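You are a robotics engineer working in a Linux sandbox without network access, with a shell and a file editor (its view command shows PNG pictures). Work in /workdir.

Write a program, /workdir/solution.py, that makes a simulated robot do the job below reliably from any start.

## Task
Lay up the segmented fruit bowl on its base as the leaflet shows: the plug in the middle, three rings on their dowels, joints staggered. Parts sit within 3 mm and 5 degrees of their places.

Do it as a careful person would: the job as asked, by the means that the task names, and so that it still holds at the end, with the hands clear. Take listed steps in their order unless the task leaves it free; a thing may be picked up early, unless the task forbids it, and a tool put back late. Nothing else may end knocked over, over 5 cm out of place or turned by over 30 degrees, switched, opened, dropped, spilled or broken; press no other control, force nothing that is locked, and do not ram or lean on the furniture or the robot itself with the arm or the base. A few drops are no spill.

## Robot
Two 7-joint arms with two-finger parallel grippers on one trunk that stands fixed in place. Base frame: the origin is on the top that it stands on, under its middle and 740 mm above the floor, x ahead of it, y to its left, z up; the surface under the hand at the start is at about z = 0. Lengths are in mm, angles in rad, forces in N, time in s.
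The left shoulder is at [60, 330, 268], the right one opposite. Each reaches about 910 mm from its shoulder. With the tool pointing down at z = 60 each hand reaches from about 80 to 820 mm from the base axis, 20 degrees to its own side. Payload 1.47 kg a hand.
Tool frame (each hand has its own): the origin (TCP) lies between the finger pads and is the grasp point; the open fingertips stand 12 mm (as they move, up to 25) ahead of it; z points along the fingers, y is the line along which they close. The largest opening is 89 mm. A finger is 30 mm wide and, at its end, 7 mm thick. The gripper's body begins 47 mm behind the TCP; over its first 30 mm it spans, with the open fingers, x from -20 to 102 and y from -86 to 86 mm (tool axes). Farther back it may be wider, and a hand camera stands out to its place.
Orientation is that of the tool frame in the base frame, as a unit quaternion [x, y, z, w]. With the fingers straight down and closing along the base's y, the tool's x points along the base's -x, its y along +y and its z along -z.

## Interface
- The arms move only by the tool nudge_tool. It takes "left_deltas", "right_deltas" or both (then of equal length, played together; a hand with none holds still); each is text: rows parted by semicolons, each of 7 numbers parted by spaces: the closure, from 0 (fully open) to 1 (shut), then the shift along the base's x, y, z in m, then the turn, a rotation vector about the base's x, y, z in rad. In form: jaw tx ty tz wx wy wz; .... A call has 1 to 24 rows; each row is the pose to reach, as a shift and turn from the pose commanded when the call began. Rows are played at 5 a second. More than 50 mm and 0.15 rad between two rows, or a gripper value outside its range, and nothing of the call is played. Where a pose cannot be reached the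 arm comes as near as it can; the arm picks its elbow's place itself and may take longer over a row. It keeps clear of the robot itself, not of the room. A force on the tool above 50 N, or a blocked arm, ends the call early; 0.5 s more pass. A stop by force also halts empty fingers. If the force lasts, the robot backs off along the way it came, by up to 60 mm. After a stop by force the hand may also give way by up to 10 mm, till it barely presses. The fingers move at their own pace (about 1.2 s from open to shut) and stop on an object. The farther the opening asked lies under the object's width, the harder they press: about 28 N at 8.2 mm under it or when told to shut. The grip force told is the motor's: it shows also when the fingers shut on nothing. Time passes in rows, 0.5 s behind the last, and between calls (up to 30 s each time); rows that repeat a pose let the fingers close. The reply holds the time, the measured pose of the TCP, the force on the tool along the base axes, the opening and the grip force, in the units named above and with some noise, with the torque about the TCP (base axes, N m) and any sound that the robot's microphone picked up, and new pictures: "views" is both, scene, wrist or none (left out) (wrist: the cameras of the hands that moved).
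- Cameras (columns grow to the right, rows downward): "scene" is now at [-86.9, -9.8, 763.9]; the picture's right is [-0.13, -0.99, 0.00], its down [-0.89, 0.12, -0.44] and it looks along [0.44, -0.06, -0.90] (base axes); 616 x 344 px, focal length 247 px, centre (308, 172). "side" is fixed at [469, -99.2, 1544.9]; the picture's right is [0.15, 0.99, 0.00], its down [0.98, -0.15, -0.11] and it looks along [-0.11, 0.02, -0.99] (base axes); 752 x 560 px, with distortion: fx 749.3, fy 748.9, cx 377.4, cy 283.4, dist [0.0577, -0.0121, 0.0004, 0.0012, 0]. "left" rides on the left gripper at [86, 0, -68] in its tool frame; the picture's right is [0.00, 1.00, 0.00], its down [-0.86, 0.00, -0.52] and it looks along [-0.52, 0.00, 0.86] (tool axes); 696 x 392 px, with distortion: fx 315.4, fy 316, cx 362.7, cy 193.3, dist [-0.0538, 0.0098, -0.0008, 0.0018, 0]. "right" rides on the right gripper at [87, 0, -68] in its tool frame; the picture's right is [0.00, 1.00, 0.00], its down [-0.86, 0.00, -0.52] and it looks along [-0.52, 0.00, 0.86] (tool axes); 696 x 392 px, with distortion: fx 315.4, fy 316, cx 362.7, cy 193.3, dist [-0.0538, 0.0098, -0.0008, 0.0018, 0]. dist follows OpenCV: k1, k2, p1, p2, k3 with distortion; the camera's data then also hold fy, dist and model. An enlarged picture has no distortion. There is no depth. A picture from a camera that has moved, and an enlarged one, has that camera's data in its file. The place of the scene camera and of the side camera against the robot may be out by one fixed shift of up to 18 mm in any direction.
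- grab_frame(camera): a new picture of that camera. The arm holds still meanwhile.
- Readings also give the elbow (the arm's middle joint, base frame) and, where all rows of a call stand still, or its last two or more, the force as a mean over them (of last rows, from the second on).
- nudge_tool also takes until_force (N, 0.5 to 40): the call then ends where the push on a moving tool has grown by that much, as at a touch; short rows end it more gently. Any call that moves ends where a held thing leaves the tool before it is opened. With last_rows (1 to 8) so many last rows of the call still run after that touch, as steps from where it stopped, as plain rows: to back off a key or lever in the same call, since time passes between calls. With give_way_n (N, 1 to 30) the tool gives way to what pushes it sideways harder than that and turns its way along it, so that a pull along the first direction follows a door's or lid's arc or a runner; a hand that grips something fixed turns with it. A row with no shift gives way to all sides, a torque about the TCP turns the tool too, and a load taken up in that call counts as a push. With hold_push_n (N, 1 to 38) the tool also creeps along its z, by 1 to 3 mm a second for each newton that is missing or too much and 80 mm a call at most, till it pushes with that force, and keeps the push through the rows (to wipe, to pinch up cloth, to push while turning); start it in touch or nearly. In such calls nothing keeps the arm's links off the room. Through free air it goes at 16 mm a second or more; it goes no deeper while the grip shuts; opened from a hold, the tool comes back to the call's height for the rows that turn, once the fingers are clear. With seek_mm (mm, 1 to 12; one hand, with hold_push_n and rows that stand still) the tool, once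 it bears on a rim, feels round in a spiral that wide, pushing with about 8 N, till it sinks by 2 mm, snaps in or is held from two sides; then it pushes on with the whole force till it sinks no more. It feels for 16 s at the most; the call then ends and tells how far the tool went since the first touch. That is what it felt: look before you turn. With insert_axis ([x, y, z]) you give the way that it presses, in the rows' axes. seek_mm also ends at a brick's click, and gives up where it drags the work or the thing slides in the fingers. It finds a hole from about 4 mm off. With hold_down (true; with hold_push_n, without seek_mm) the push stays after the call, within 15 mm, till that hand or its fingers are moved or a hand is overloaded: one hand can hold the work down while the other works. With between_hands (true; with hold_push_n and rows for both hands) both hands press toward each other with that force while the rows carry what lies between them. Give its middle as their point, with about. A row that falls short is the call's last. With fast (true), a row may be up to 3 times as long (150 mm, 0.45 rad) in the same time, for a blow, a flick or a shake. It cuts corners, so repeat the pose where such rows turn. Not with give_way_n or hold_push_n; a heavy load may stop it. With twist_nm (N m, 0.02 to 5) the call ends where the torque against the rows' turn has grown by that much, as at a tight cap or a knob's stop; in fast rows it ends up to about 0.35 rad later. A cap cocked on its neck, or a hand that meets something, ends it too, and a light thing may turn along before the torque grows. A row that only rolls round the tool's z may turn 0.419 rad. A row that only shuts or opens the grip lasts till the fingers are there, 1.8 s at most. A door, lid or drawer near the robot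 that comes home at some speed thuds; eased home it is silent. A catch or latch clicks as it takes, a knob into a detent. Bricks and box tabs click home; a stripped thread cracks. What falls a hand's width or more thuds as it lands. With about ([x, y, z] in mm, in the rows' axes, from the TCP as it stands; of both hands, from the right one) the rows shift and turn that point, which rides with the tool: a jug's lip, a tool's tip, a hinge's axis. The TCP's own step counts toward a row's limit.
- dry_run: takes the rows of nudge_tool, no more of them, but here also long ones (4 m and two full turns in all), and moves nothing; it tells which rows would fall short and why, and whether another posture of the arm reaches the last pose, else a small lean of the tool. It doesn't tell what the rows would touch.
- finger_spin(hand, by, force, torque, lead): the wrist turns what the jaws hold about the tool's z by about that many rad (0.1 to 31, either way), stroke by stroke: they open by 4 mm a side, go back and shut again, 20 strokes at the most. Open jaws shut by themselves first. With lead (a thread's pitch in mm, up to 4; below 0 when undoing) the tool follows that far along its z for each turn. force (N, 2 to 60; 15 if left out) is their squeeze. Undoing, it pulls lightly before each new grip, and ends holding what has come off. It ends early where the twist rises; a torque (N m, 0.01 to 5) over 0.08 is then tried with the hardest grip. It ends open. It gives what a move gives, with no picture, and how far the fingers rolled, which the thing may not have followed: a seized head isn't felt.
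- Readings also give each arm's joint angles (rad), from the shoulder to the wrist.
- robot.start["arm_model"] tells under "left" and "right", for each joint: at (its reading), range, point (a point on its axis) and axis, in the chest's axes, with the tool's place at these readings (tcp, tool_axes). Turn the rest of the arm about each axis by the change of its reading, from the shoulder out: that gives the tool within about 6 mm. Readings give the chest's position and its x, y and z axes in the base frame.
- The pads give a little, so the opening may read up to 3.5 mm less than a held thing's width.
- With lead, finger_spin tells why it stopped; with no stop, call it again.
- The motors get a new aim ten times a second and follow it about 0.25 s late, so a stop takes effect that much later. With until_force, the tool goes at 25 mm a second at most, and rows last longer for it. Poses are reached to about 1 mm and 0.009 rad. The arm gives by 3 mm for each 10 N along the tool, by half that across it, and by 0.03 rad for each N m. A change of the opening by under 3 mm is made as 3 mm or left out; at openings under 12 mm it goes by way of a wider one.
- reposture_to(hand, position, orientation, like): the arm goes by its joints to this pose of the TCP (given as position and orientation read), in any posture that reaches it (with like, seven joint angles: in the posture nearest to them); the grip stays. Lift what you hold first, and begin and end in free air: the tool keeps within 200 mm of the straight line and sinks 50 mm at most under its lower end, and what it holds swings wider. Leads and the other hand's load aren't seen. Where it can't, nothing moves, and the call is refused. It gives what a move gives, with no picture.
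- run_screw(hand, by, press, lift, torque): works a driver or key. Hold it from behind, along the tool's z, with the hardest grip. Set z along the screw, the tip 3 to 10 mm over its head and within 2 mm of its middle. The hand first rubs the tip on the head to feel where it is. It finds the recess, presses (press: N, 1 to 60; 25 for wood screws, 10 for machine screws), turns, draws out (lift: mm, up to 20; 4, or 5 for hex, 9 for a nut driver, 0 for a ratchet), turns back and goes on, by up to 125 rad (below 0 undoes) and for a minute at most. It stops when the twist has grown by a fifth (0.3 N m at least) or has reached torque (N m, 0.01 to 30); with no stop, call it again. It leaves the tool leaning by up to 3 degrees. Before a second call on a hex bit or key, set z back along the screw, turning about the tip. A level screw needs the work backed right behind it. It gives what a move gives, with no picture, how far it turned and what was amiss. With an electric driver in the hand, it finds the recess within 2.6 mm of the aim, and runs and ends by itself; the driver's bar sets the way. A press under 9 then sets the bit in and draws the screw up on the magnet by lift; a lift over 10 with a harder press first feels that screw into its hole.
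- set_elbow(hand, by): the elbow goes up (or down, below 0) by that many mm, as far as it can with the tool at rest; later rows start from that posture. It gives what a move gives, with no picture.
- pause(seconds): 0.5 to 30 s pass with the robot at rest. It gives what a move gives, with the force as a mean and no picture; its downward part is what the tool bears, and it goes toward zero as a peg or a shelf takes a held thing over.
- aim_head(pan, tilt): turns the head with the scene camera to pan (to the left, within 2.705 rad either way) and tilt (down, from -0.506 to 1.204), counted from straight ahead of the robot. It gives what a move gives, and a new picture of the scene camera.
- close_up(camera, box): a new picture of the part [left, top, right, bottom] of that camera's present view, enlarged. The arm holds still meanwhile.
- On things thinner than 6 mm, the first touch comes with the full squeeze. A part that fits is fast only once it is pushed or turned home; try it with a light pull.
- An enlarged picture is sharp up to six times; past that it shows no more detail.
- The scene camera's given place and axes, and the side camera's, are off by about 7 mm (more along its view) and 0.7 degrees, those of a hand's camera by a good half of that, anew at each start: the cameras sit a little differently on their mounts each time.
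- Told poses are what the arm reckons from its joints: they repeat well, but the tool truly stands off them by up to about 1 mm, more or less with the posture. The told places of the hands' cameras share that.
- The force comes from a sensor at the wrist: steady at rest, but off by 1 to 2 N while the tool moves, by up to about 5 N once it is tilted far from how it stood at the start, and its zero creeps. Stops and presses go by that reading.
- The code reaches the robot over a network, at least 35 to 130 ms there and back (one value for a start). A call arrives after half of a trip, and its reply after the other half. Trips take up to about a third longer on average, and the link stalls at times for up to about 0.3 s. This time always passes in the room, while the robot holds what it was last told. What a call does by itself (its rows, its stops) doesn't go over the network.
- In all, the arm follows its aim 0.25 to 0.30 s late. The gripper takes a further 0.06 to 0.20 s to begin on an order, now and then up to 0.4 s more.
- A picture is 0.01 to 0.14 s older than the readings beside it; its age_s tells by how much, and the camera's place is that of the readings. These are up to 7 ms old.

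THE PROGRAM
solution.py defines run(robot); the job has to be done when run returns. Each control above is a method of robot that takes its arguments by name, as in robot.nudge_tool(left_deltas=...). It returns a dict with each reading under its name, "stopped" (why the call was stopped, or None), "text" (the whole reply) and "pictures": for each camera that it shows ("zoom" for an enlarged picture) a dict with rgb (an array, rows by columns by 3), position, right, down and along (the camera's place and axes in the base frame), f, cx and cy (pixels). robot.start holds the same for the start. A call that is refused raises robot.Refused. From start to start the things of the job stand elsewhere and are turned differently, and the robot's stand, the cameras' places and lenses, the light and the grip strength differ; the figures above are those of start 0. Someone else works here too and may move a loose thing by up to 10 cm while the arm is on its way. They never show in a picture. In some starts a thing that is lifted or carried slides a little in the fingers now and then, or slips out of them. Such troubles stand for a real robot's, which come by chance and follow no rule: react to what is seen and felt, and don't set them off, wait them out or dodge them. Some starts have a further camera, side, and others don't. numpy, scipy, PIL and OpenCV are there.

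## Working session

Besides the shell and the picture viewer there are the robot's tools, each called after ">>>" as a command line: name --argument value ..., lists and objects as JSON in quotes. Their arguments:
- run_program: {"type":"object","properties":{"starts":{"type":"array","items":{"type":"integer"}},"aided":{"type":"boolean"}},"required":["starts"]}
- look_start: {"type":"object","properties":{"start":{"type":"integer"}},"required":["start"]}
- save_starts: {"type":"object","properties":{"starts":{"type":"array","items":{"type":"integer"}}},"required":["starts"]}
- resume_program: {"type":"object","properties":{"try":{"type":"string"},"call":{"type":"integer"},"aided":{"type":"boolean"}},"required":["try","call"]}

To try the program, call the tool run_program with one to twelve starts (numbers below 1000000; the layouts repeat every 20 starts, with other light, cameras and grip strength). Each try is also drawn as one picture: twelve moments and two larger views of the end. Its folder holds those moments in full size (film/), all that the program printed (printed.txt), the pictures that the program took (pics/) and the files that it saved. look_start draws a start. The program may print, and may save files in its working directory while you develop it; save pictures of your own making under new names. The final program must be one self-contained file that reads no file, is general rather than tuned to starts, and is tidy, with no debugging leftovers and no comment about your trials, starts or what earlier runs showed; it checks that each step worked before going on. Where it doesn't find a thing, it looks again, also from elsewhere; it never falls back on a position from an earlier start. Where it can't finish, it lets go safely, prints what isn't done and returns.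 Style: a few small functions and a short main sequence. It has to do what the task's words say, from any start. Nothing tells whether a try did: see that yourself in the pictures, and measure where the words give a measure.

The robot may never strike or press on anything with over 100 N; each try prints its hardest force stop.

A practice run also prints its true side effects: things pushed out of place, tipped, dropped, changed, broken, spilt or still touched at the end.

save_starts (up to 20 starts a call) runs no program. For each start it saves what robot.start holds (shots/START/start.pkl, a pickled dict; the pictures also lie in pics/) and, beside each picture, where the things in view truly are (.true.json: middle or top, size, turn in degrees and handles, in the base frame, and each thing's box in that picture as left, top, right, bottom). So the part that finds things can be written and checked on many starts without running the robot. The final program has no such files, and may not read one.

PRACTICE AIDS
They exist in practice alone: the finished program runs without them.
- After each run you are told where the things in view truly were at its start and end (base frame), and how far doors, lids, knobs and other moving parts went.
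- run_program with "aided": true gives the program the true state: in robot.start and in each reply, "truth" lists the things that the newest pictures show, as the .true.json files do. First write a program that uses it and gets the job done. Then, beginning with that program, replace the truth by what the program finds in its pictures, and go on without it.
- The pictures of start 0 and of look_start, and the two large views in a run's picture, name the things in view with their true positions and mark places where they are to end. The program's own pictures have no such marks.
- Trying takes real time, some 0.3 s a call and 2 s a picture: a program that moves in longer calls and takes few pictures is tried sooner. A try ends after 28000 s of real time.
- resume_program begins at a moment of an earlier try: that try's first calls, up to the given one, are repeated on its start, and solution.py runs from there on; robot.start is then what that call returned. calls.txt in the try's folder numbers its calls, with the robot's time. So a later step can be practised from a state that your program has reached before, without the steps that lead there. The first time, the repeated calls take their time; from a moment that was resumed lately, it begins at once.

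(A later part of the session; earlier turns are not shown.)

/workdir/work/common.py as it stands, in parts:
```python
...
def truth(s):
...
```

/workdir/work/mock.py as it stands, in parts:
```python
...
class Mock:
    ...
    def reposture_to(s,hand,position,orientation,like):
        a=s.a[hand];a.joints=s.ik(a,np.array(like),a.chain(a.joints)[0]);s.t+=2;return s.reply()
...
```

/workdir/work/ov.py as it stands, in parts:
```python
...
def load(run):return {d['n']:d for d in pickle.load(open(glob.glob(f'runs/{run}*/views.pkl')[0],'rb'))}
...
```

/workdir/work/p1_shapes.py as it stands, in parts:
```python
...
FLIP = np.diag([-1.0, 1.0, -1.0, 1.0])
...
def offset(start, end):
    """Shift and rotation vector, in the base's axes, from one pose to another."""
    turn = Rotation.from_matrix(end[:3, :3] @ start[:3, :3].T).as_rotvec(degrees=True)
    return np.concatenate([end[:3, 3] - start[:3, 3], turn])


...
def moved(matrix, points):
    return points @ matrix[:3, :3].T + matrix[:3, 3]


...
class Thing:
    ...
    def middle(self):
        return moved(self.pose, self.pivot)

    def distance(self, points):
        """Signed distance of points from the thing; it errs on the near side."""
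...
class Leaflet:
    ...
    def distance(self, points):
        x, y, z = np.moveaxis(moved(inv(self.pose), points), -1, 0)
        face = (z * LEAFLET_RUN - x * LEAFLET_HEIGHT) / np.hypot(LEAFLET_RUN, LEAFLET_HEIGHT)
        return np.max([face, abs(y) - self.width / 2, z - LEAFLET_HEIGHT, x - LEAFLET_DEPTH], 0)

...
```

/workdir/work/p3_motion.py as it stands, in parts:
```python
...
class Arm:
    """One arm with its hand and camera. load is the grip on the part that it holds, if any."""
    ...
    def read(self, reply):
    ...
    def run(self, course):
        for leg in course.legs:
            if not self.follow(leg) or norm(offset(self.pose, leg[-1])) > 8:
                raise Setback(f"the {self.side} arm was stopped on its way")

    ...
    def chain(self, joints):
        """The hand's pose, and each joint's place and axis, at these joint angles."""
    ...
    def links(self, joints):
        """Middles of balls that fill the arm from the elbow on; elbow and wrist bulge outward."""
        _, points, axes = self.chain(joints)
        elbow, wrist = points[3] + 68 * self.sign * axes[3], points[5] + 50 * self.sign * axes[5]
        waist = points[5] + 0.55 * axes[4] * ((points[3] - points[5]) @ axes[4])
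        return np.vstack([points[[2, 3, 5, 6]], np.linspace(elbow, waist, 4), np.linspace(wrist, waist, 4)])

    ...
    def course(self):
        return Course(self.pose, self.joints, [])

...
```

```bash
cd /workdir && cat work/o1.txt work/o2.txt | cut -c1-420 | uniq -c
```

```text
      1 Not done: no small part was found within reach
      1 1 cpu 4 robot 154 
      1 3 cpu 14 robot 427 FETCH large[455.  -2.] r phi0 lean0 w33 o47 p15 c1.0; lay plug[289. -21.] r phi0 lean0 w30 o44 p15 c2.4; FETCH large[  69. -431.] r phi-35 lean45 w33 o47 p0 c6.5
      1 5 cpu 11 robot 393 lay medium[207. 447.] l phi-17 lean15 w38 o52 p0 c2.5
      1 7 cpu 33 robot 452 FETCH small[462. 120.] l phi-23 lean0 w8 o22 p0 c7.0; FETCH small[ 280. -257.] r phi23 lean30 w38 o52 p0 c4.0
      1 Not done: no medium part was found within reach
      1 9 cpu 77 robot 226 calib left 60 the right arm has no clear way; calib left 140 the right arm has no clear way; calib left 220 the right arm has no clear way; calib left 300 the right arm has no clear way; calib right 60 the right arm has no clear way; calib right 140 the right arm has no clear way; calib right 220 the right arm has no clear way; calib right 300 the right arm has no clear way; leaf the right arm has 
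      1 11 cpu 34 robot 496 FETCH medium[327.   5.] r phi-23 lean0 w8 o22 p15 c9.9; FETCH small[ 267. -348.] l phi-24 lean0 w38 o52 p0 c2.0; FETCH small[ 330. -343.] l phi-23 lean0 w8 o22 p0 c7.0; FETCH large[184. 400.] l phi-20 lean30 w33 o47 p0 c4.0
      1 13 cpu 18 robot 454 FETCH medium[187. 430.] l phi-17 lean15 w38 o52 p0 c2.5; FETCH medium[98. 53.] l phi-34 lean0 w38 o52 p0 c2.8; lay large[163. 532.] l phi16 lean15 w33 o47 p0 c2.5
      1 Not done: there is no place to put a part down
      1 15 cpu 28 robot 181 FETCH plug[263. 370.] l phi0 lean15 w30 o44 p0 c1.5; FETCH small[251.  32.] r phi-23 lean0 w8 o22 p15 c8.9
      1 a pose is out of reach
      1 17 cpu 20 robot 473 FETCH medium[ 460. -127.] r phi5 lean15 w38 o52 p15 c2.5; FETCH large[346. -51.] r phi0 lean0 w33 o47 p30 c2.0; FETCH medium[ 607. -532.] r phi0 lean0 w38 o52 p0 c0.0; FETCH medium[ 570. -523.] r phi-12 lean0 w38 o52 p0 c1.0; lay large[  81. -515.] r phi16 lean15 w33 o47 p0 c2.5
      1 19 cpu 14 robot 402 FETCH small[192. 389.] l phi-11 lean30 w38 o52 p0 c3.0
```

```bash
cd /workdir && kill -- -$(cat /tmp/bash_jobs.1000/30d47192dcb9/pid); sleep 1; cat > work/t_why.py <<'E'
exec(open('/workdir/work/mock.py').read().split("if __name__=='__main__'")[0])
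import collections,signal,traceback
WHY=collections.Counter()
_ext=Arm.extend
def extend(self,course,leg,body,obstacles,margin):
    try:return _ext(self,course,leg,body,obstacles,margin)
    except Setback as e:
        w=str(e)
        if 'hand would' in w:
            sw=np.array([moved(st,body) for st in [course.pose]+leg]);o=min(obstacles,key=lambda o:o.distance(sw[1:]).min());w='hand-'+getattr(o,'name',type(o).__name__)
        elif 'arm would' in w:
            L=np.array([self.links(j) for j in itertools.accumulate(leg,self.solve,initial=course.joints)]);o=min(obstacles,key=lambda o:o.distance(L).min());d=o.distance(L)
            w='link%d-'%(d.argmin()%12)+getattr(o,'name',type(o).__name__)
        WHY[f'{self.side[0]} m{margin} {w}']+=1;raise
Arm.extend=extend
_choose=choose
def choose(shop,parts,places,square):
    WHY.clear();t=time.time();r=_choose(shop,parts,places,square)
    if not r or time.time()-t>3:print('  ',bool(r),'%.0fs'%(time.time()-t),square,[(p.name,p.middle[:2]) for p in parts],len(places),dict(WHY.most_common(6)),[(a.joints*10).round() for a in shop.arms],flush=True)
    return r
def bye(*a):print('timeout',dict(WHY.most_common(6)),LOG);traceback.print_stack(limit=12);sys.exit()
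signal.signal(signal.SIGALRM,bye)
for s in map(int,sys.argv[1:]):
    signal.alarm(100)
    LOG=[];t0=time.time();PARTS,LEAF=truth(s);LEAF.width+=8;BASE=BASES[s]
    r=Mock(pickle.load(open(f'/workdir/shots/{s}/start.pkl','rb')));run(r)
    print(s,'cpu %.0f robot %.0f'%(time.time()-t0,r.t),'; '.join(LOG)[:400],dict(WHY.most_common(4)),flush=True)
E
export OMP_NUM_THREADS=1; (python3 work/t_why.py 0  > work/o1.txt 2>&1 & python3 work/t_why.py 7 11 17 15 > work/o2.txt 2>&1; wait); cat work/o1.txt work/o2.txt | cut -c1-520
```

```text
a pose is out of reach
   False 5s True [('small', array([ 204., -404.])), ('small', array([ 553., -351.]))] 2 {'r m2.5 a pose is out of reach': 148, 'l m15 a pose is out of reach': 113, 'r m15 a pose is out of reach': 26, 'l m15 hand-Room': 14, 'l m15 hand-Leaflet': 14, 'r m15 hand-Room': 10} [array([-2., -7.,  2., 24.,  1., 15., -1.]), array([-6.,  2.,  6., 22., -2.,  8., 32.])]
   False 27s False [('small', array([ 204., -404.]))] 40 {'r m2.5 a pose is out of reach': 828, 'l m15 a pose is out of reach': 594, 'r m15 a pose is out of reach': 171, 'l m15 hand-Room': 92, 'r m15 hand-Room': 36, 'l m2.5 a pose is out of reach': 20} [array([-2., -7.,  2., 24.,  1., 15., -1.]), array([-6.,  2.,  6., 22., -2.,  8., 32.])]
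   False 11s False [('small', array([ 553., -351.]))] 40 {'r m2.5 a pose is out of reach': 340, 'l m15 a pose is out of reach': 234, 'l m15 hand-Leaflet': 145, 'r m15 a pose is out of reach': 46, 'r m15 hand-Leaflet': 29, 'r m15 hand-Room': 10} [array([-2., -7.,  2., 24.,  1., 15., -1.]), array([-6.,  2.,  6., 22., -2.,  8., 32.])]
   False 4s False [('medium', array([ 549., -480.]))] 40 {'r m2.5 a pose is out of reach': 500, 'r m15 a pose is out of reach': 96, 'r m15 hand-Room': 26, 'r m15 hand-Leaflet': 3} [array([-2., -7.,  2., 24.,  1., 15., -1.]), array([-6.,  2.,  6., 22., -2.,  8., 32.])]
the right arm has no clear way
   False 5s True [('small', array([ 204., -404.])), ('small', array([ 553., -351.]))] 2 {'r m2.5 a pose is out of reach': 148, 'l m15 a pose is out of reach': 113, 'r m15 a pose is out of reach': 26, 'l m15 hand-Room': 14, 'l m15 hand-Leaflet': 14, 'r m15 hand-Room': 10} [array([-2., -7.,  2., 24.,  1., 15., -1.]), array([-6.,  2.,  6., 22., -2.,  8., 32.])]
   False 27s False [('small', array([ 204., -404.]))] 40 {'r m2.5 a pose is out of reach': 828, 'l m15 a pose is out of reach': 594, 'r m15 a pose is out of reach': 171, 'l m15 hand-Room': 92, 'r m15 hand-Room': 36, 'l m2.5 a pose is out of reach': 20} [array([-2., -7.,  2., 24.,  1., 15., -1.]), array([-6.,  2.,  6., 22., -2.,  8., 32.])]
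  File "<string>", line 1170, in lay_all
  File "<string>", line 1155, in advance
  File "<string>", line 1025, in choices
  File "/workdir/work/t_why.py", line 18, in choose
    WHY.clear();t=time.time();r=_choose(shop,parts,places,square)
  File "<string>", line 999, in choose
  File "<string>", line 953, in pick_course
  File "<string>", line 718, in travel
  File "/workdir/work/t_why.py", line 6, in extend
    try:return _ext(self,course,leg,body,obstacles,margin)
  File "<string>", line 679, in extend
  File "<string>", line 730, in keeps_clear
  File "<string>", line 229, in distance
  File "/workdir/work/t_why.py", line 21, in bye
    def bye(*a):print('timeout',dict(WHY.most_common(6)),LOG);traceback.print_stack(limit=12);sys.exit()
timeout {'r m2.5 a pose is out of reach': 332, 'l m15 a pose is out of reach': 218, 'l m15 hand-Leaflet': 131, 'r m15 a pose is out of reach': 44, 'r m15 hand-Leaflet': 29, 'r m15 hand-Room': 10} ['FETCH medium[440. -61.] r phi-24 lean0 w38 o52 p15 c3.0', 'FETCH medium[ 422. -218.] r phi0 lean0 w38 o52 p0 c0.0', 'lay small[ 553. -351.] r phi12 lean0 w38 o46 p0 c3.3']
   False 9s True [('small', array([ 280., -257.]))] 1 {'r m15 link4-Room': 165, 'r m15 a pose is out of reach': 48, 'l m15 hand-small': 24, 'r m15 link0-Room': 4, 'r m15 link1-Room': 2} [array([-9., -5.,  2., 23.,  1., 14., -1.]), array([-0.,  7., 14., 14., -7., 16., -2.])]
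   True 18s False [('small', array([ 280., -257.]))] 40 {'r m15 link4-Room': 253, 'l m15 hand-Room': 134, 'r m15 a pose is out of reach': 85, 'l m15 a pose is out of reach': 47, 'r m15 hand-Room': 21, 'r m15 link0-Room': 12} [array([-9., -5.,  2., 23.,  1., 14., -1.]), array([-0.,  7., 14., 14., -7., 16., -2.])]
7 cpu 39 robot 452 FETCH small[462. 120.] l phi-23 lean0 w8 o22 p0 c7.0; FETCH small[ 280. -257.] r phi23 lean30 w38 o52 p0 c4.0 {'r m15 link4-Room': 4, 'r m15 hand-Room': 2, 'r m15 hand-large': 2}
   False 1s True [('small', array([ 267., -348.]))] 1 {'r m15 link4-Room': 8, 'l m15 a pose is out of reach': 8, 'r m15 hand-Room': 2, 'l m15 hand-Room': 2} [array([-8., -5.,  1., 23.,  1., 14., -1.]), array([ 8.,  1.,  2., 22., -0.,  8.,  9.])]
   False 1s True [('small', array([ 330., -343.]))] 1 {'l m2.5 a pose is out of reach': 56, 'r m15 hand-Room': 14, 'l m15 hand-Room': 10, 'r m15 link4-Room': 6, 'l m15 hand-Leaflet': 4, 'r m15 hand-Leaflet': 4} [array([10., 13.,  7.,  4., -6., 15., 16.]), array([-1., -7.,  1., 24.,  1., 14., -1.])]
   True 15s False [('small', array([ 330., -343.]))] 40 {'r m15 hand-Room': 430, 'l m2.5 a pose is out of reach': 205, 'r m2.5 hand-Room': 63, 'l m15 hand-Room': 45, 'r m15 link4-Room': 33, 'l m15 hand-Leaflet': 10} [array([10., 13.,  7.,  4., -6., 15., 16.]), array([-1., -7.,  1., 24.,  1., 14., -1.])]
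   False 3s True [('large', array([184., 400.]))] 1 {'r m15 a pose is out of reach': 56, 'l m2.5 a pose is out of reach': 40, 'r m15 hand-Room': 24, 'l m15 a pose is out of reach': 22, 'l m15 hand-Room': 8, 'l m2 a pose is out of reach': 2} [array([-9., -5.,  2., 23.,  1., 14., -1.]), array([ 9.,  5.,  2., 16., -1., 11.,  9.])]
   True 5s False [('large', array([184., 400.]))] 40 {'r m15 a pose is out of reach': 90, 'l m2.5 a pose is out of reach': 56, 'r m15 hand-Room': 40, 'l m15 a pose is out of reach': 33, 'l m15 hand-Room': 28, 'l m2 a pose is out of reach': 5} [array([-9., -5.,  2., 23.,  1., 14., -1.]), array([-2., -7.,  2., 24.,  1., 15., -1.])]
11 cpu 38 robot 496 FETCH medium[327.   5.] r phi-23 lean0 w8 o22 p15 c9.9; FETCH small[ 267. -348.] l phi-24 lean0 w38 o52 p0 c2.0; FETCH small[ 330. -343.] l phi-23 lean0 w8 o22 p0 c7.0; FETCH large[184. 400.] l phi-20 lean30 w33 o47 p0 c4.0 {'l m15 hand-large': 2}
a pose is out of reach
   False 2s True [('medium', array([ 607., -532.]))] 1 {'r m15 hand-Leaflet': 60, 'r m2.5 a pose is out of reach': 10, 'r m15 link0-Room': 8, 'r m15 a pose is out of reach': 8, 'r m15 hand-Room': 8, 'r m2.5 link1-Room': 4} [array([-2., -7.,  4., 24.,  3., 15., -3.]), array([-28.,  -7.,  23.,  17.,   6.,  10., -18.])]
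   False 3s True [('medium', array([ 570., -523.]))] 1 {'r m15 hand-Leaflet': 55, 'r m15 link0-Room': 26, 'r m15 a pose is out of reach': 22, 'r m15 link1-Room': 6, 'r m2.5 a pose is out of reach': 4, 'r m2.5 link0-Room': 4} [array([-2., -7.,  4., 24.,  3., 15., -3.]), array([-26.,  -8.,  20.,  19.,   9.,  11.,  -1.])]
17 cpu 20 robot 473 FETCH medium[ 460. -127.] r phi5 lean15 w38 o52 p15 c2.5; FETCH large[346. -51.] r phi0 lean0 w33 o47 p30 c2.0; FETCH medium[ 607. -532.] r phi0 lean0 w38 o52 p0 c0.0; FETCH medium[ 570. -523.] r phi-12 lean0 w38 o52 p0 c1.0; lay large[  81. -515.] r phi16 lean15 w33 o47 p0 c2.5 {'r m2.5 a pose is out of reach': 38, 'r m15 a pose is out of reach': 37, 'l m15 hand-Room': 32, 'l m15 a pose is out of reach': 8}
   False 6s True [('plug', array([263., 370.]))] 9 {'r m15 a pose is out of reach': 180, 'l m2.5 a pose is out of reach': 106, 'l m15 a pose is out of reach': 28, 'l m15 link1-Room': 8, 'l m15 link0-Room': 6, 'l m2 a pose is out of reach': 6} [array([-9., -5.,  2., 23.,  1., 14., -1.]), array([  6.,   1.,   5.,  16.,  -1.,  14., -20.])]
   True 6s False [('plug', array([263., 370.]))] 40 {'r m15 a pose is out of reach': 150, 'l m2.5 a pose is out of reach': 102, 'l m15 a pose is out of reach': 27, 'l m15 link1-Room': 8, 'l m15 link0-Room': 6, 'l m2 a pose is out of reach': 5} [array([-9., -5.,  2., 23.,  1., 14., -1.]), array([-1., -7.,  2., 24.,  1., 15., -1.])]
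   False 6s True [('small', array([251.,  32.])), ('small', array([ 203., -259.]))] 2 {'r m15 link4-Room': 69, 'r m15 link0-Room': 46, 'l m15 link7-Room': 20, 'r m15 a pose is out of reach': 12, 'l m15 hand-Room': 12, 'l m15 hand-small': 6} [array([-10.,  -5.,   3.,  23.,   2.,  14.,  -2.]), array([-0.,  8., 15., 14., -8., 16., -2.])]
   True 11s False [('small', array([251.,  32.]))] 40 {'r m15 link0-Room': 156, 'r m15 link4-Room': 52, 'l m15 link7-Room': 49, 'r m2.5 link0-Room': 40, 'l m15 a pose is out of reach': 23, 'r m15 hand-small': 8} [array([-10.,  -5.,   3.,  23.,   2.,  14.,  -2.]), array([-0.,  8., 15., 14., -8., 16., -2.])]
Not done: there is no place to put a part down
15 cpu 32 robot 181 FETCH plug[263. 370.] l phi0 lean15 w30 o44 p0 c1.5; FETCH small[251.  32.] r phi-23 lean0 w8 o22 p15 c8.9 {'r m15 link0-Room': 171, 'r m2.5 link0-Room': 68, 'r m15 link4-Room': 62, 'l m15 link7-Room': 49}
```

```bash
cd /workdir && cat > work/e_rep.py <<'E'

def run(robot):
    np.set_printoptions(precision=2, suppress=True, linewidth=200)
    a=Arm(robot,'left');t=0
    for j in ([0.5,-0.3,0.35,2.1,0.1,1.3,-2.0],[0.5,-0.3,0.35,2.1,0.1,1.3,2.4],[-0.8,-0.3,0.35,2.1,0.1,1.3,2.4],[0.7,0.1,0.35,1.7,0,1.35,-2.0],[0.75,0.1,0.35,1.7,0,1.35,-2.0],[-0.9,0.4,0.35,1.5,0,1.2,0]):
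        j=np.array(j);P=a.chain(j)[0];d=abs(j-a.joints)
        try:r=robot.reposture_to(hand='left',position=P[:3,3].tolist(),orientation=Rotation.from_matrix((P@FLIP)[:3,:3]).as_quat().tolist(),like=j.tolist())
        except robot.Refused as e:print('refused',e);continue
        a.read(r);print('dq',d,'dt %.2f'%(r['time_s']-t),'err',a.joints-j,offset(P,a.pose),r['stopped']);t=r['time_s']
    print([l for l in r['text'].split('\n') if not l.startswith(('left_','right_'))])
E
cat work/p1_shapes.py work/p2_vision.py work/p3_motion.py work/e_rep.py > solution.py
```

```text
(no output)
```

>>> run_program --starts '[0]'

```text
start 0: the program ran to its end; ended at 20 s after 6 calls; force stops 0; side effects: none; picture: runs/012_start0/film.png
truly, at the start (base frame, mm): yew plug middle [212.0, -213.0, 13.0], turned -13.0 degrees; small birch segment middle [213.0, 23.0, 16.0], turned -59.0 degrees; small birch segment middle [272.0, 319.0, 16.0], turned -22.0 degrees; small birch segment middle [211.0, -404.0, 16.0], turned 179.0 degrees; small birch segment middle [552.0, -357.0, 16.0], turned 79.0 degrees; medium walnut segment middle [204.0, 180.0, 16.0], turned -117.0 degrees; medium walnut segment middle [449.0, -62.0, 16.0], turned 172.0 degrees; medium walnut segment middle [426.0, -226.0, 16.0], turned 120.0 degrees; medium walnut segment middle [558.0, -482.0, 16.0], turned 168.0 degrees; large birch segment middle [587.0, 196.0, 10.0], turned -110.0 degrees; large birch segment middle [493.0, 383.0, 10.0], turned -88.0 degrees; large birch segment middle [52.0, -179.0, 10.0], turned 23.0 degrees; large birch segment middle [397.0, -442.0, 10.0], turned 177.0 degrees; bowl leaflet middle [629.0, -93.0, 133.0], turned -90.0 degrees
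truly, at the end (base frame, mm): yew plug middle [212.0, -213.0, 13.0], turned -13.0 degrees; small birch segment middle [213.0, 23.0, 16.0], turned -59.0 degrees; small birch segment middle [272.0, 319.0, 16.0], turned -22.0 degrees; small birch segment middle [211.0, -404.0, 16.0], turned 179.0 degrees; small birch segment middle [552.0, -357.0, 16.0], turned 79.0 degrees; medium walnut segment middle [204.0, 180.0, 16.0], turned -117.0 degrees; medium walnut segment middle [449.0, -62.0, 16.0], turned 172.0 degrees; medium walnut segment middle [426.0, -226.0, 16.0], turned 120.0 degrees; medium walnut segment middle [558.0, -482.0, 16.0], turned 168.0 degrees; large birch segment middle [587.0, 196.0, 10.0], turned -110.0 degrees; large birch segment middle [493.0, 383.0, 10.0], turned -88.0 degrees; large birch segment middle [52.0, -179.0, 10.0], turned 23.0 degrees; large birch segment middle [397.0, -442.0, 10.0], turned 177.0 degrees; beeswax jar middle [522.0, 842.0, 28.0], turned 180.0 degrees; rack leaflet middle [322.0, 641.0, 133.0], turned 180.0 degrees; shellac bottle middle [522.0, 915.0, 45.0], turned 180.0 degrees
dq [0.22 0.33 0.25 0.46 0.1  0.17 0.32] dt 1.30 err [ 0.02  0.   -0.02  0.   -0.01 -0.01  0.  ] [ 0.07 -0.18 -0.44 -0.16 -0.14 -0.15] None
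dq [0.02 0.   0.02 0.   0.01 0.01 4.4 ] dt 5.70 err [-0.01  0.    0.01  0.   -0.   -0.    0.  ] [ 0.01 -0.13 -0.24  0.17 -0.18  0.11] None
dq [1.29 0.   0.01 0.   0.   0.   0.  ] dt 2.50 err [-0.01  0.    0.01 -0.    0.    0.   -0.  ] [-0.32  0.45  0.06 -0.16 -0.08  0.12] None
dq [1.51 0.4  0.01 0.4  0.1  0.05 4.4 ] dt 5.70 err [-0.15  0.01  0.16 -0.   -0.02  0.    0.02] [-0.02 -0.03 -0.31  0.21 -0.08  0.05] None
dq [0.2  0.01 0.16 0.   0.02 0.   0.02] dt 1.00 err [-0.    0.    0.   -0.01 -0.    0.    0.  ] [ 0.4  -0.5   0.29  0.16  0.01  0.16] None
dq [1.65 0.3  0.   0.19 0.   0.15 2.  ] dt 3.90 err [-0.01  0.    0.01  0.   -0.01 -0.    0.  ] [ 0.26 -0.05  0.54  0.06 -0.17 -0.01] None
['time_s: 20.1', 'chest position: [0.1, 0.1, 268.0]', 'chest axes: [[1.0, 0.0, 0.0], [0.0, 1.0, 0.0], [0.0, 0.0, 1.0]]', 'head pan, tilt: [-0.134, 1.112]']
```

```bash
cd /workdir/work && wc -l p*.py mock.py t_why.py && cat build.sh && cat p1_shapes.py
```

```text
  270 p1_shapes.py
  274 p2_vision.py
  241 p3_motion.py
  403 p4_task.py
   99 p5_debug.py
   54 mock.py
   27 t_why.py
 1368 total
#!/bin/bash
cd /workdir
cat work/p1_shapes.py work/p2_vision.py work/p3_motion.py work/p4_task.py > solution.py
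if [ "$1" != final ]; then cat work/p5_debug.py >> solution.py; fi
if [ "$1" = quiet ]; then echo "VERBOSE = False" >> solution.py; fi
python3 -c "import ast;ast.parse(open('solution.py').read())" && wc -l solution.py
"""Lay up the segmented fruit bowl: the plug, then three staggered rings on their dowels.

Lengths are in mm and angles in degrees, except joint angles (rad). A pose is a 4 x 4 matrix in
the base frame. The "hand frame" is the tool frame turned half round its y, so that its z is up
when the fingers point down; the hand's camera then sits on its -x side.
"""
import contextlib
import functools
import itertools
from collections import namedtuple

import cv2
import numpy as np
from scipy import ndimage
from scipy.optimize import least_squares
from scipy.spatial.transform import Rotation

MAT, BIRCH, WALNUT, YEW, PAPER, UNKNOWN = range(6)
# holes and dowels: (radius, angle to either side); seat: height, and turn of the first seat
Kind = namedtuple("Kind", "wood inner outer height holes dowels seat turn count")
KINDS = {
    "base": Kind(BIRCH, 0, 75.6, 52, None, (56, 30), 0, 0, 1),
    "plug": Kind(YEW, 0, 15, 25, None, None, 44, 0, 1),
    "small": Kind(BIRCH, 45, 80, 20, (56, 30), (70, 22.5), 52, 0, 4),
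    "medium": Kind(WALNUT, 60, 96, 20, (70, 22.5), (86, 22.5), 72, 45, 4),
    "large": Kind(BIRCH, 76, 108, 20, (86, 22.5), None, 92, 0, 4),
}
ORDER = ("plug", "small", "medium", "large")
DOWEL_RADIUS, DOWEL_HEIGHT, HOLE_RADIUS, SOCKET_RADIUS, JOINT_GAP = 4, 12, 4.4, 15.2, 0.4
STAND_RADIUS, STAND_HEIGHT = 55, 34
LEAFLET_WIDTH, LEAFLET_DEPTH, LEAFLET_HEIGHT, LEAFLET_RUN = 420, 195, 265, 140
FLIP = np.diag([-1.0, 1.0, -1.0, 1.0])
inv = np.linalg.inv
norm = np.linalg.norm


class Stuck(Exception):
    """The job cannot go on."""


class Setback(Exception):
    """A step failed or would fail; another way may still work."""


# ---------------------------------------------------------------- geometry

def pose(x=0.0, y=0.0, z=0.0, yaw=0.0, pitch=0.0, roll=0.0):
    matrix = np.eye(4)
    matrix[:3, :3] = Rotation.from_euler("ZYX", [yaw, pitch, roll], degrees=True).as_matrix()
    matrix[:3, 3] = x, y, z
    return matrix


def numbers(matrix):
    """The six numbers that pose() takes."""
    return np.r_[matrix[:3, 3], Rotation.from_matrix(matrix[:3, :3]).as_euler("ZYX", degrees=True)]


def twist(vector):
    """Pose from a shift and a rotation vector."""
    matrix = np.eye(4)
    matrix[:3, :3] = cv2.Rodrigues(np.radians(vector[3:6], dtype=float))[0]
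    matrix[:3, 3] = vector[:3]
    return matrix


def offset(start, end):
    """Shift and rotation vector, in the base's axes, from one pose to another."""
    turn = Rotation.from_matrix(end[:3, :3] @ start[:3, :3].T).as_rotvec(degrees=True)
    return np.concatenate([end[:3, 3] - start[:3, 3], turn])


def shifted(matrix, shift):
    return twist(np.r_[shift, 0, 0, 0]) @ matrix


def steps(start, end, shift=35, turn=7):
    """Poses on the straight way from start to end, no farther apart than shift and turn."""
    whole = offset(start, end)
    count = int(max(norm(whole[:3]) / shift, norm(whole[3:]) / turn)) + 1
    turned = shifted(start, -start[:3, 3])
    return [shifted(twist(whole * (index + 1) / count) @ turned, start[:3, 3]) for index in range(count)]


def moved(matrix, points):
    return points @ matrix[:3, :3].T + matrix[:3, 3]


def polar(radius, angle, z=0.0):
    angle = np.radians(angle)
    return np.stack(np.broadcast_arrays(radius * np.cos(angle), radius * np.sin(angle), z), -1)


def bearing(vector):
    return np.degrees(np.arctan2(vector[1], vector[0]))


def lattice(*axes):
    return np.array(list(itertools.product(*axes)), float)


def arc(centre, radius, start, end, spacing=2.5):
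    """Points and tangents along a level arc."""
    count = max(5, int(np.radians(end - start) * radius / spacing))
    angles = start + (np.arange(count) + 0.5) / count * (end - start)
    return np.hstack([centre + polar(radius, angles), polar(1, angles + 90)])


def line(start, end, spacing=2.0):
    """Points and tangents along a straight edge."""
    length = norm(end - start)
    shares = np.linspace(0, 1, max(3, int(length / spacing)) + 2)[1:-1, None]
    return np.hstack([start + shares * (end - start), 0 * shares + (end - start) / length])


def peg_outline(foot, radius, height, chamfer, eye):
    """What outlines an upright, chamfered cylinder seen from eye."""
    near = bearing(eye - foot)
    top = np.array([0, 0, height - chamfer])
    sides = [foot + polar(radius, near + side) for side in (-85, 85)]
    return [arc(foot, radius, near - 70, near + 70, 1.5),
            arc(foot + top, radius, near + 100, near + 260, 1.5),
            *(line(side, side + top, 1.5) for side in sides)]


class Thing:
    """The base, the plug or a segment. Its frame lies on its underside, on the bowl's axis."""

    def __init__(self, name, where):
        self.name, self.kind, self.pose, self.trust = name, KINDS[name], where, -np.inf
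        kind = self.kind
        self.pivot = np.array([(kind.inner + kind.outer) / 2 if kind.inner else 0, 0, kind.height / 2])
        quarters = (0, 90, 180, 270) if name == "base" else (0,)
        self.dowels = [polar(kind.dowels[0], quarter + side * kind.dowels[1], kind.height)
                       for quarter in quarters for side in (-1, 1)] if kind.dowels else []

    @property
    def middle(self):
        return moved(self.pose, self.pivot)

    def distance(self, points):
        """Signed distance of points from the thing; it errs on the near side."""
        kind = self.kind
        x, y, z = np.moveaxis((points - self.pose[:3, 3]) @ self.pose[:3, :3], -1, 0)
        radius, y, x = np.hypot(x, y), abs(y), x if kind.inner else abs(x)
        gap = np.maximum(radius - kind.outer, abs(z - kind.height / 2) - kind.height / 2)
        if kind.inner:
            gap = np.maximum(gap, np.maximum(kind.inner - radius, (y - x) * 0.707 + JOINT_GAP))
        if self.name == "base":
            gap = np.maximum(gap, np.minimum(STAND_HEIGHT - z, radius - STAND_RADIUS))
            x, y = np.maximum(x, y), np.minimum(x, y)
        if kind.dowels:
            foot = self.dowels[1]
            gap = np.minimum(gap, np.maximum(np.hypot(x - foot[0], y - foot[1]) - DOWEL_RADIUS,
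                                             abs(z - foot[2]) - DOWEL_HEIGHT))
        return gap

    def edges(self, eye):
        """Points and tangents of the edges that may show from eye, in the base frame."""
        kind, eye = self.kind, moved(inv(self.pose), eye)
        top = np.array([0, 0, kind.height])
        found = [edge for foot in self.dowels
                 for edge in peg_outline(foot, DOWEL_RADIUS, DOWEL_HEIGHT, 1.5, eye)]
        if self.name == "base":
            found += [arc(top, kind.outer, 0, 360), arc(top, SOCKET_RADIUS, 0, 360)]
        elif self.name == "plug":
            found += peg_outline(np.array([0, 0, 1.0]), kind.outer, kind.height - 1, 1, eye)
            found.append(arc(top, kind.outer - 0.5, bearing(eye) - 70, bearing(eye) + 70, 1.5))
        else:
            for face in (0 * top, top):
                found += [arc(face, radius, -43, 43) for radius in (kind.inner, kind.outer)]
                for side in (-1, 1):
                    back = face + polar(JOINT_GAP, -45 * side)
                    found.append(line(back + polar(kind.inner, 45 * side), back + polar(kind.outer, 45 * side)))
            found += [arc(top + polar(kind.holes[0], side * kind.holes[1]), HOLE_RADIUS, 0, 360, 1.5)
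                      for side in (-1, 1)]
        found = np.vstack(found)
        return moved(self.pose, found[:, :3]), found[:, 3:] @ self.pose[:3, :3].T

    def face(self):
        """Points on its top, a little inside the rim."""
        kind = self.kind
        angles = np.linspace(-41, 41, 12) if kind.inner else np.arange(0, 360, 45)
        radii = np.linspace(kind.inner + 5, kind.outer - 5, 3)
        return moved(self.pose, polar(radii[:, None], angles, kind.height).reshape(-1, 3))

    def overlaps(self, other):
        return min(self.distance(other.face() - (0, 0, 10)).min(), other.distance(self.face() - (0, 0, 10)).min()) < 0

    def hull(self):
        """Points on the rims of its top and underside, and on its dowels."""
        kind = self.kind
        angles = np.linspace(-45, 45, 19) if kind.inner else np.arange(0, 360, 15)
        floor = STAND_HEIGHT if self.name == "base" else 0
        rims = [polar(radius, angles, z) for radius in (kind.inner, (kind.inner + kind.outer) / 2, kind.outer)
                for z in (floor, kind.height)]
        return moved(self.pose, np.vstack(rims + [foot + [0, 0, DOWEL_HEIGHT] for foot in self.dowels]))


class Leaflet:
    """The leaning leaflet. Its frame lies in the middle of its front edge, x to its back."""

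    def __init__(self, where, width=LEAFLET_WIDTH):
        self.pose, self.width = where, width

    def distance(self, points):
        x, y, z = np.moveaxis(moved(inv(self.pose), points), -1, 0)
        face = (z * LEAFLET_RUN - x * LEAFLET_HEIGHT) / np.hypot(LEAFLET_RUN, LEAFLET_HEIGHT)
        return np.max([face, abs(y) - self.width / 2, z - LEAFLET_HEIGHT, x - LEAFLET_DEPTH], 0)

    def hull(self):
        sides = (-self.width / 2, self.width / 2)
        return moved(self.pose, np.vstack([lattice((0, LEAFLET_DEPTH), sides, (0,)),
                                           lattice((LEAFLET_RUN, LEAFLET_DEPTH), sides, (LEAFLET_HEIGHT,))]))


class Room:
    """The walls, the window sill and the next bench round the base, and the robot's columns."""

    def __init__(self, base, feet):
        self.base, self.feet = base, feet

    def distance(self, points):
        x, y, z = np.moveaxis(points - self.base.pose[:3, 3], -1, 0)
        gaps = [398 - x, y + 603, np.maximum(y + 567, 183 - z), np.max([y + 514, abs(z - 198) - 15, x - 200], 0),
                np.maximum(630 - y, z - 270)]
        x, y, z = np.moveaxis(points, -1, 0)
        gaps += [np.maximum(np.hypot(x - foot[0], y - foot[1]) - 64, z - 335) for foot in self.feet]
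        gaps += [np.hypot(x, y) - 30, np.maximum(np.hypot(x, y) - 50, z - 170),
                 np.max([abs(x) - 72, abs(y) - 35, abs(z - 110) - 60], 0)]
        return np.min(gaps, 0)


def clearance(points, obstacles):
    return np.min([obstacle.distance(points).min(-1) for obstacle in obstacles], 0)


def tip_reach(opening):
    """How far the fingertips stand ahead of the TCP: the fingers swing on 55 mm links."""
    return np.sqrt(55 ** 2 - (opening / 2 - 9) ** 2) - 29.9


def finger_thickness(height):
    return np.interp(height, (0, 10, 11, 38, 42, 73, 80, 104), (7, 7, 13.5, 13.5, 17, 48, 48, 28))


class Fingers:
    """The two fingers, as what they hide from the hand's camera."""

    def __init__(self, where, opening):
        self.pose, self.opening = where, opening

    def distance(self, points):
        x, y, z = np.moveaxis(moved(inv(self.pose), points), -1, 0)
        out, height = abs(y) - self.opening / 2, z + tip_reach(self.opening)
        return np.max([abs(x) - 15.5, -out, out - finger_thickness(height), -height], 0)


@functools.cache
def hand_hull(opening):
    """Points on the fingers and, with some room to spare, on the gripper and its camera."""
    heights = np.r_[0:80:5.5, 80:105:12]
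    fingers = [(x * (15 if height < 67 else 7), side * (opening / 2 + out), height - tip_reach(opening))
               for height in heights for out in (0, finger_thickness(height))
               for x in (-1, -0.5, 0, 0.5, 1) for side in (-1, 1)]
    body = lattice(np.linspace(-27, 27, 4), np.linspace(-55, 55, 7), (45, 70, 95, 120, 145))
    camera = lattice((-114, -95, -76), (-16, 0, 16), (62, 82, 104))
    fittings = np.vstack([lattice((58,), (-20, 20), (82, 122)), lattice((0,), (-57, 57), (150, 175))])
    flange = np.vstack([polar(44, np.arange(0, 360, 30), z) for z in (150, 175, 200, 225)])
    return np.vstack([fingers, body, camera, fittings, flange])
```

```bash
cd /workdir/work && cat p3_motion.py
```

```text
# ---------------------------------------------------------------- moving

WRIST, LINK_RADIUS, FULL_OPENING, HOVER = 247, 50, 88.9, 85
TIGHT, ROOMY = 2.5, 15  # least clearance of straight moves, and of travel
# an imagined state of an arm, with the legs (lists of poses) that lead there
Course = namedtuple("Course", "pose joints legs")
# pose: the hand's, in the part's frame; square: fit for laying the part on the bowl
Grip = namedtuple("Grip", "name pose width square cost")
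# pull: the shift that gets the part out from under the bowl's rim
Grasp = namedtuple("Grasp", "part grip opening pull cost")


class Arm:
    """One arm with its hand and camera. load is the grip on the part that it holds, if any."""

    def __init__(self, robot, side):
        self.robot, self.side, self.sign = robot, side, 1 if side == "left" else -1
        self.model = {key: np.array(value) for key, value in robot.start["arm_model"][side].items()}
        self.chest = pose(*robot.start["chest position"])
        self.chest[:3, :3] = np.transpose(robot.start["chest axes"])
        self.tool = pose(*self.model["tcp"])
        self.tool[:3, :3] = self.model["tool_axes"].T
        self.foot = moved(self.chest, self.model["point"][0]) * (1, 1, 0)
        self.jaw, self.trim, self.load = 0.0, np.eye(4), None
        self.read(robot.start)

    def read(self, reply):
        self.pose = pose(*reply[self.side + "_position"])
        self.pose[:3, :3] = Rotation.from_quat(reply[self.side + "_orientation"]).as_matrix() @ FLIP[:3, :3]
        self.joints = np.array(reply[self.side + "_joint angles"])
        self.opening = reply[self.side + "_grip_width"]
        if self.load and self.opening < self.load.width - 5:
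            name, self.load = self.load.name, None
            raise Setback(f"a {name} part slipped out of the {self.side} hand")
        return not reply["stopped"]

    def look(self):
        picture = self.robot.grab_frame(camera=self.side)["pictures"][self.side]
        return View(picture, self.trim, Fingers(self.pose, self.opening))

    def rows(self, poses):
        rows, last = [], np.zeros(3)
        for goal in poses:
            shift, turn = np.split(offset(self.pose, goal), 2)
            last = min(turn, turn * (1 - 360 / max(norm(turn), 1)), key=lambda way: norm(way - last))
            rows.append(" ".join(f"{value:.6f}" for value in (self.jaw, *shift / 1000, *np.radians(last))))
        return {self.side + "_deltas": ";".join(rows)}

    def follow(self, poses, **options):
        """Go through the poses. Tells whether nothing stopped the arm."""
        return all(self.read(self.robot.nudge_tool(**self.rows(poses[first:first + 20]), views="none", **options))
                   for first in range(0, len(poses), 20))

    def move(self, goal):
        return self.follow(steps(self.pose, goal))

    def feel(self, goal, force=10, pace=5):
        """Go slowly and straight to the goal. Tells whether nothing was in the way."""
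        return self.follow(steps(self.pose, goal, pace), until_force=force)

    def press(self, force):
        self.follow([self.pose] * 8, hold_push_n=force)

    def grip(self, opening):
        self.jaw = float(np.clip(1 - opening / FULL_OPENING, 0, 1))
        self.follow([self.pose] * 3)

    def run(self, course):
        for leg in course.legs:
            if not self.follow(leg) or norm(offset(self.pose, leg[-1])) > 8:
                raise Setback(f"the {self.side} arm was stopped on its way")

    def unwind(self):
        """In free air, bring the elbow back to a little inward of upright."""
        turn = np.radians(bearing(self.pose[:3, 3] - self.foot)) * self.model["axis"][0, 2]
        first = min(turn, 0.45 * turn) - 0.35
        if abs(self.joints[0] - first) > 0.25:
            like = [first, self.joints[1], 0.8 * (turn - first), self.joints[3], 0, *self.joints[5:]]
            with contextlib.suppress(self.robot.Refused):
                self.read(self.robot.reposture_to(
                    hand=self.side, position=self.pose[:3, 3].tolist(), like=list(map(float, like)),
                    orientation=Rotation.from_matrix((self.pose @ FLIP)[:3, :3]).as_quat().tolist()))

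    def allows(self, course):
        """Whether the robot itself finds the course in reach and clear of its own body."""
        stride = 1 + sum(map(len, course.legs)) // (24 - len(course.legs))
        poses = [goal for leg in course.legs for goal in leg[::-stride][::-1]]
        try:
            return not poses or "fall short" not in self.robot.dry_run(**self.rows(poses))["text"]
        except self.robot.Refused:
            return False

    def chain(self, joints):
        """The hand's pose, and each joint's place and axis, at these joint angles."""
        frame, points, axes = self.chest, [], []
        for point, axis, angle in zip(self.model["point"], self.model["axis"], joints - self.model["at"]):
            points.append(moved(frame, point))
            axes.append(frame[:3, :3] @ axis)
            turn = np.eye(4)
            turn[:3, :3] = cv2.Rodrigues(axis * angle)[0]
            turn[:3, 3] = point - turn[:3, :3] @ point
            frame = frame @ turn
        return frame @ self.tool @ FLIP, np.array(points), np.array(axes)

    def links(self, joints):
        """Middles of balls that fill the arm from the elbow on; elbow and wrist bulge outward."""
        _, points, axes = self.chain(joints)
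        elbow, wrist = points[3] + 68 * self.sign * axes[3], points[5] + 50 * self.sign * axes[5]
        waist = points[5] + 0.55 * axes[4] * ((points[3] - points[5]) @ axes[4])
        return np.vstack([points[[2, 3, 5, 6]], np.linspace(elbow, waist, 4), np.linspace(wrist, waist, 4)])

    def solve(self, joints, goal):
        """The nearest joint angles for a pose close by, as the robot would choose them."""
        start, (low, high) = joints, self.model["range"].T
        for _ in range(6):
            hand, points, axes = self.chain(joints)
            miss = offset(hand, goal) * (1, 1, 1, 3.5, 3.5, 3.5)
            if norm(miss) < 2:
                if (np.minimum(joints - low, high - joints) > 0.15).all() and abs(joints - start).max() < 0.6:
                    return joints
                break
            slopes = np.hstack([np.cross(axes, hand[:3, 3] - points), 200 * axes])
            joints = joints + slopes @ np.linalg.solve(slopes.T @ slopes + 20 * np.eye(6), miss)
        raise Setback("a pose is out of reach")

    def course(self):
        return Course(self.pose, self.joints, [])

    def extend(self, course, leg, body, obstacles, margin):
        """The course with one more leg, on which body (points in the hand frame) keeps clear."""
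        fine = [step for start, end in zip([course.pose] + leg, leg) for step in steps(start, end, max(8, 3 * margin))]
        swept = np.array([moved(step, body) for step in [course.pose] + fine])
        if not keeps_clear(swept, obstacles, margin, strict=margin == ROOMY):
            raise Setback("the hand would hit something")
        joints = list(itertools.accumulate(leg, self.solve, initial=course.joints))
        if not keeps_clear(np.array([self.links(angles) for angles in joints]), obstacles, LINK_RADIUS):
            raise Setback("the arm would hit something")
        return Course(leg[-1], joints[-1], course.legs + [leg])

    def straight(self, course, goal, body, obstacles, margin=TIGHT):
        if norm(offset(course.pose, goal)) < 2:
            return course
        return self.extend(course, steps(course.pose, goal), body, obstacles, margin)

    def swing(self, start, end):
        """Poses round the arm's foot; the hand turns the way that keeps the last joint off its stops."""
        def coordinates(hand):
            wrist = (hand @ pose(z=WRIST))[:3, 3] - self.foot
            z, yaw, pitch, roll = numbers(hand)[2:]
            return np.array([norm(wrist[:2]), bearing(wrist), z, (yaw - bearing(wrist)) % 360, pitch, roll])

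        first, last = coordinates(start), coordinates(end)
        change = last - first
        count = 1 + int(max(norm(change[:3] * (1, max(first[0], last[0]) / 57, 1)) / 32,
                            norm([change[1] + change[3], *change[4:]]) / 6.5))
        poses = [start]
        for radius, turn, z, yaw, pitch, roll in np.linspace(first, last, count + 1)[1:]:
            hand = pose(*self.foot + polar(radius, turn), yaw + turn, pitch, roll) @ pose(z=-WRIST)
            hand[2, 3] = z
            poses += steps(poses[-1], hand, 42)
        return poses[1:]

    def travel(self, course, goal, body, obstacles):
        """The course continued up, across and down to the goal, as low as is clear."""
        if norm(offset(course.pose, goal)) < 15:
            return self.straight(course, goal, body, obstacles)
        for height in (0, 150, 200, 260, 340):
            if 0 < height <= min(course.pose[2, 3], goal[2, 3]):
                continue
            start, end = (shifted(hand, (0, 0, max(0, height - hand[2, 3]))) for hand in (course.pose, goal))
            with contextlib.suppress(Setback):
                across = self.extend(self.straight(course, start, body, obstacles), self.swing(start, end),
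                                     body, obstacles, ROOMY)
                return self.straight(across, goal, body, obstacles)
        raise Setback(f"the {self.side} arm has no clear way")


def keeps_clear(swept, obstacles, margin, strict=False):
    """Whether moving points keep the margin from all obstacles, or else come no nearer than at first."""
    lowest = swept[..., 2].min()
    for obstacle in obstacles:
        if isinstance(obstacle, Thing) and lowest > obstacle.middle[2] + 40 + margin:
            continue
        gaps = obstacle.distance(swept).min(1)
        if gaps.min() < (margin if strict else min(margin, gaps[0] - 0.5)):
            return False
    return True


@functools.cache
def grips(name):
    """Ways to hold a part: across its wall anywhere, upright or leaning, or by a dowel."""
    kind, found = KINDS[name], []
    inner = np.sqrt(kind.inner ** 2 - 15 ** 2) if kind.inner else -kind.outer
    places = (itertools.product((0, -12, 12, -24, 24, -34, 34), (-90, 90)) if kind.inner else
              itertools.product((0,), range(0, 360, 20)))

    def add(tips, yaw, lean, width, square, cost):
        hand = pose(*tips + (0, 0, 15 * np.sin(np.radians(lean))), yaw, lean) @ pose(z=tip_reach(width))
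        found.append(Grip(name, hand, width, square, cost + lean / 10))

    for (along, turn), lean in itertools.product(places, (0, 15, 30, 45, 55)):
        square = abs(along) <= 12 and lean <= (15 if kind.inner else 0)
        low = 11.5 if square and not kind.inner else 3.5
        add(polar((kind.outer + inner) / 2, along, low), along + turn, lean, kind.outer - inner, square, abs(along) / 12)
    for foot, yaw, lean in itertools.product(Thing(name, None).dowels, range(0, 360, 45), (0, 25)):
        add(foot + (0, 0, 2.5), yaw, lean, 2 * DOWEL_RADIUS, False, 7)
    return found


def laden(grip):
    """Points on the hand and on the part that it holds, in the hand frame."""
    return np.vstack([hand_hull(round(grip.width)), Thing(grip.name, inv(grip.pose)).hull()])


def grasps(part, obstacles, centre, square):
    """The grips that have room round a lying part; centre is the bowl's."""
    near = [thing for thing in obstacles if thing.distance(part.middle) < 260]
    outward = polar(1, bearing(part.middle - centre))

    def room(start, end, body, things):
        return clearance(np.vstack([moved(step, body) for step in steps(start, end, 12)]), things)

    for grip, play in itertools.product(grips(part.name), (14, 8)):
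        hand, opening = part.pose @ grip.pose, round(grip.width + play)
        empty, full = hand_hull(opening), laden(grip)
        if (square and not grip.square) or moved(hand, empty)[:, 2].min() < TIGHT:
            continue
        gap = room(hand @ pose(z=HOVER), hand, empty, near)
        if gap < TIGHT or room(hand @ pose(z=HOVER), hand, empty, [part]) < 1.5:
            continue
        for pull in (0, 15, 30, 45):
            out = shifted(hand, pull * outward)
            rising = room(out, shifted(out, (0, 0, 120)), full, near)
            if rising > TIGHT and room(hand, out, full, near) > 1:
                cost = max(0, 9 - min(gap, rising)) / 2 + (14 - play) / 6 + pull / 15
                yield Grasp(part, grip, opening, pull * outward, grip.cost + cost)
                if rising > 6:
                    break
```

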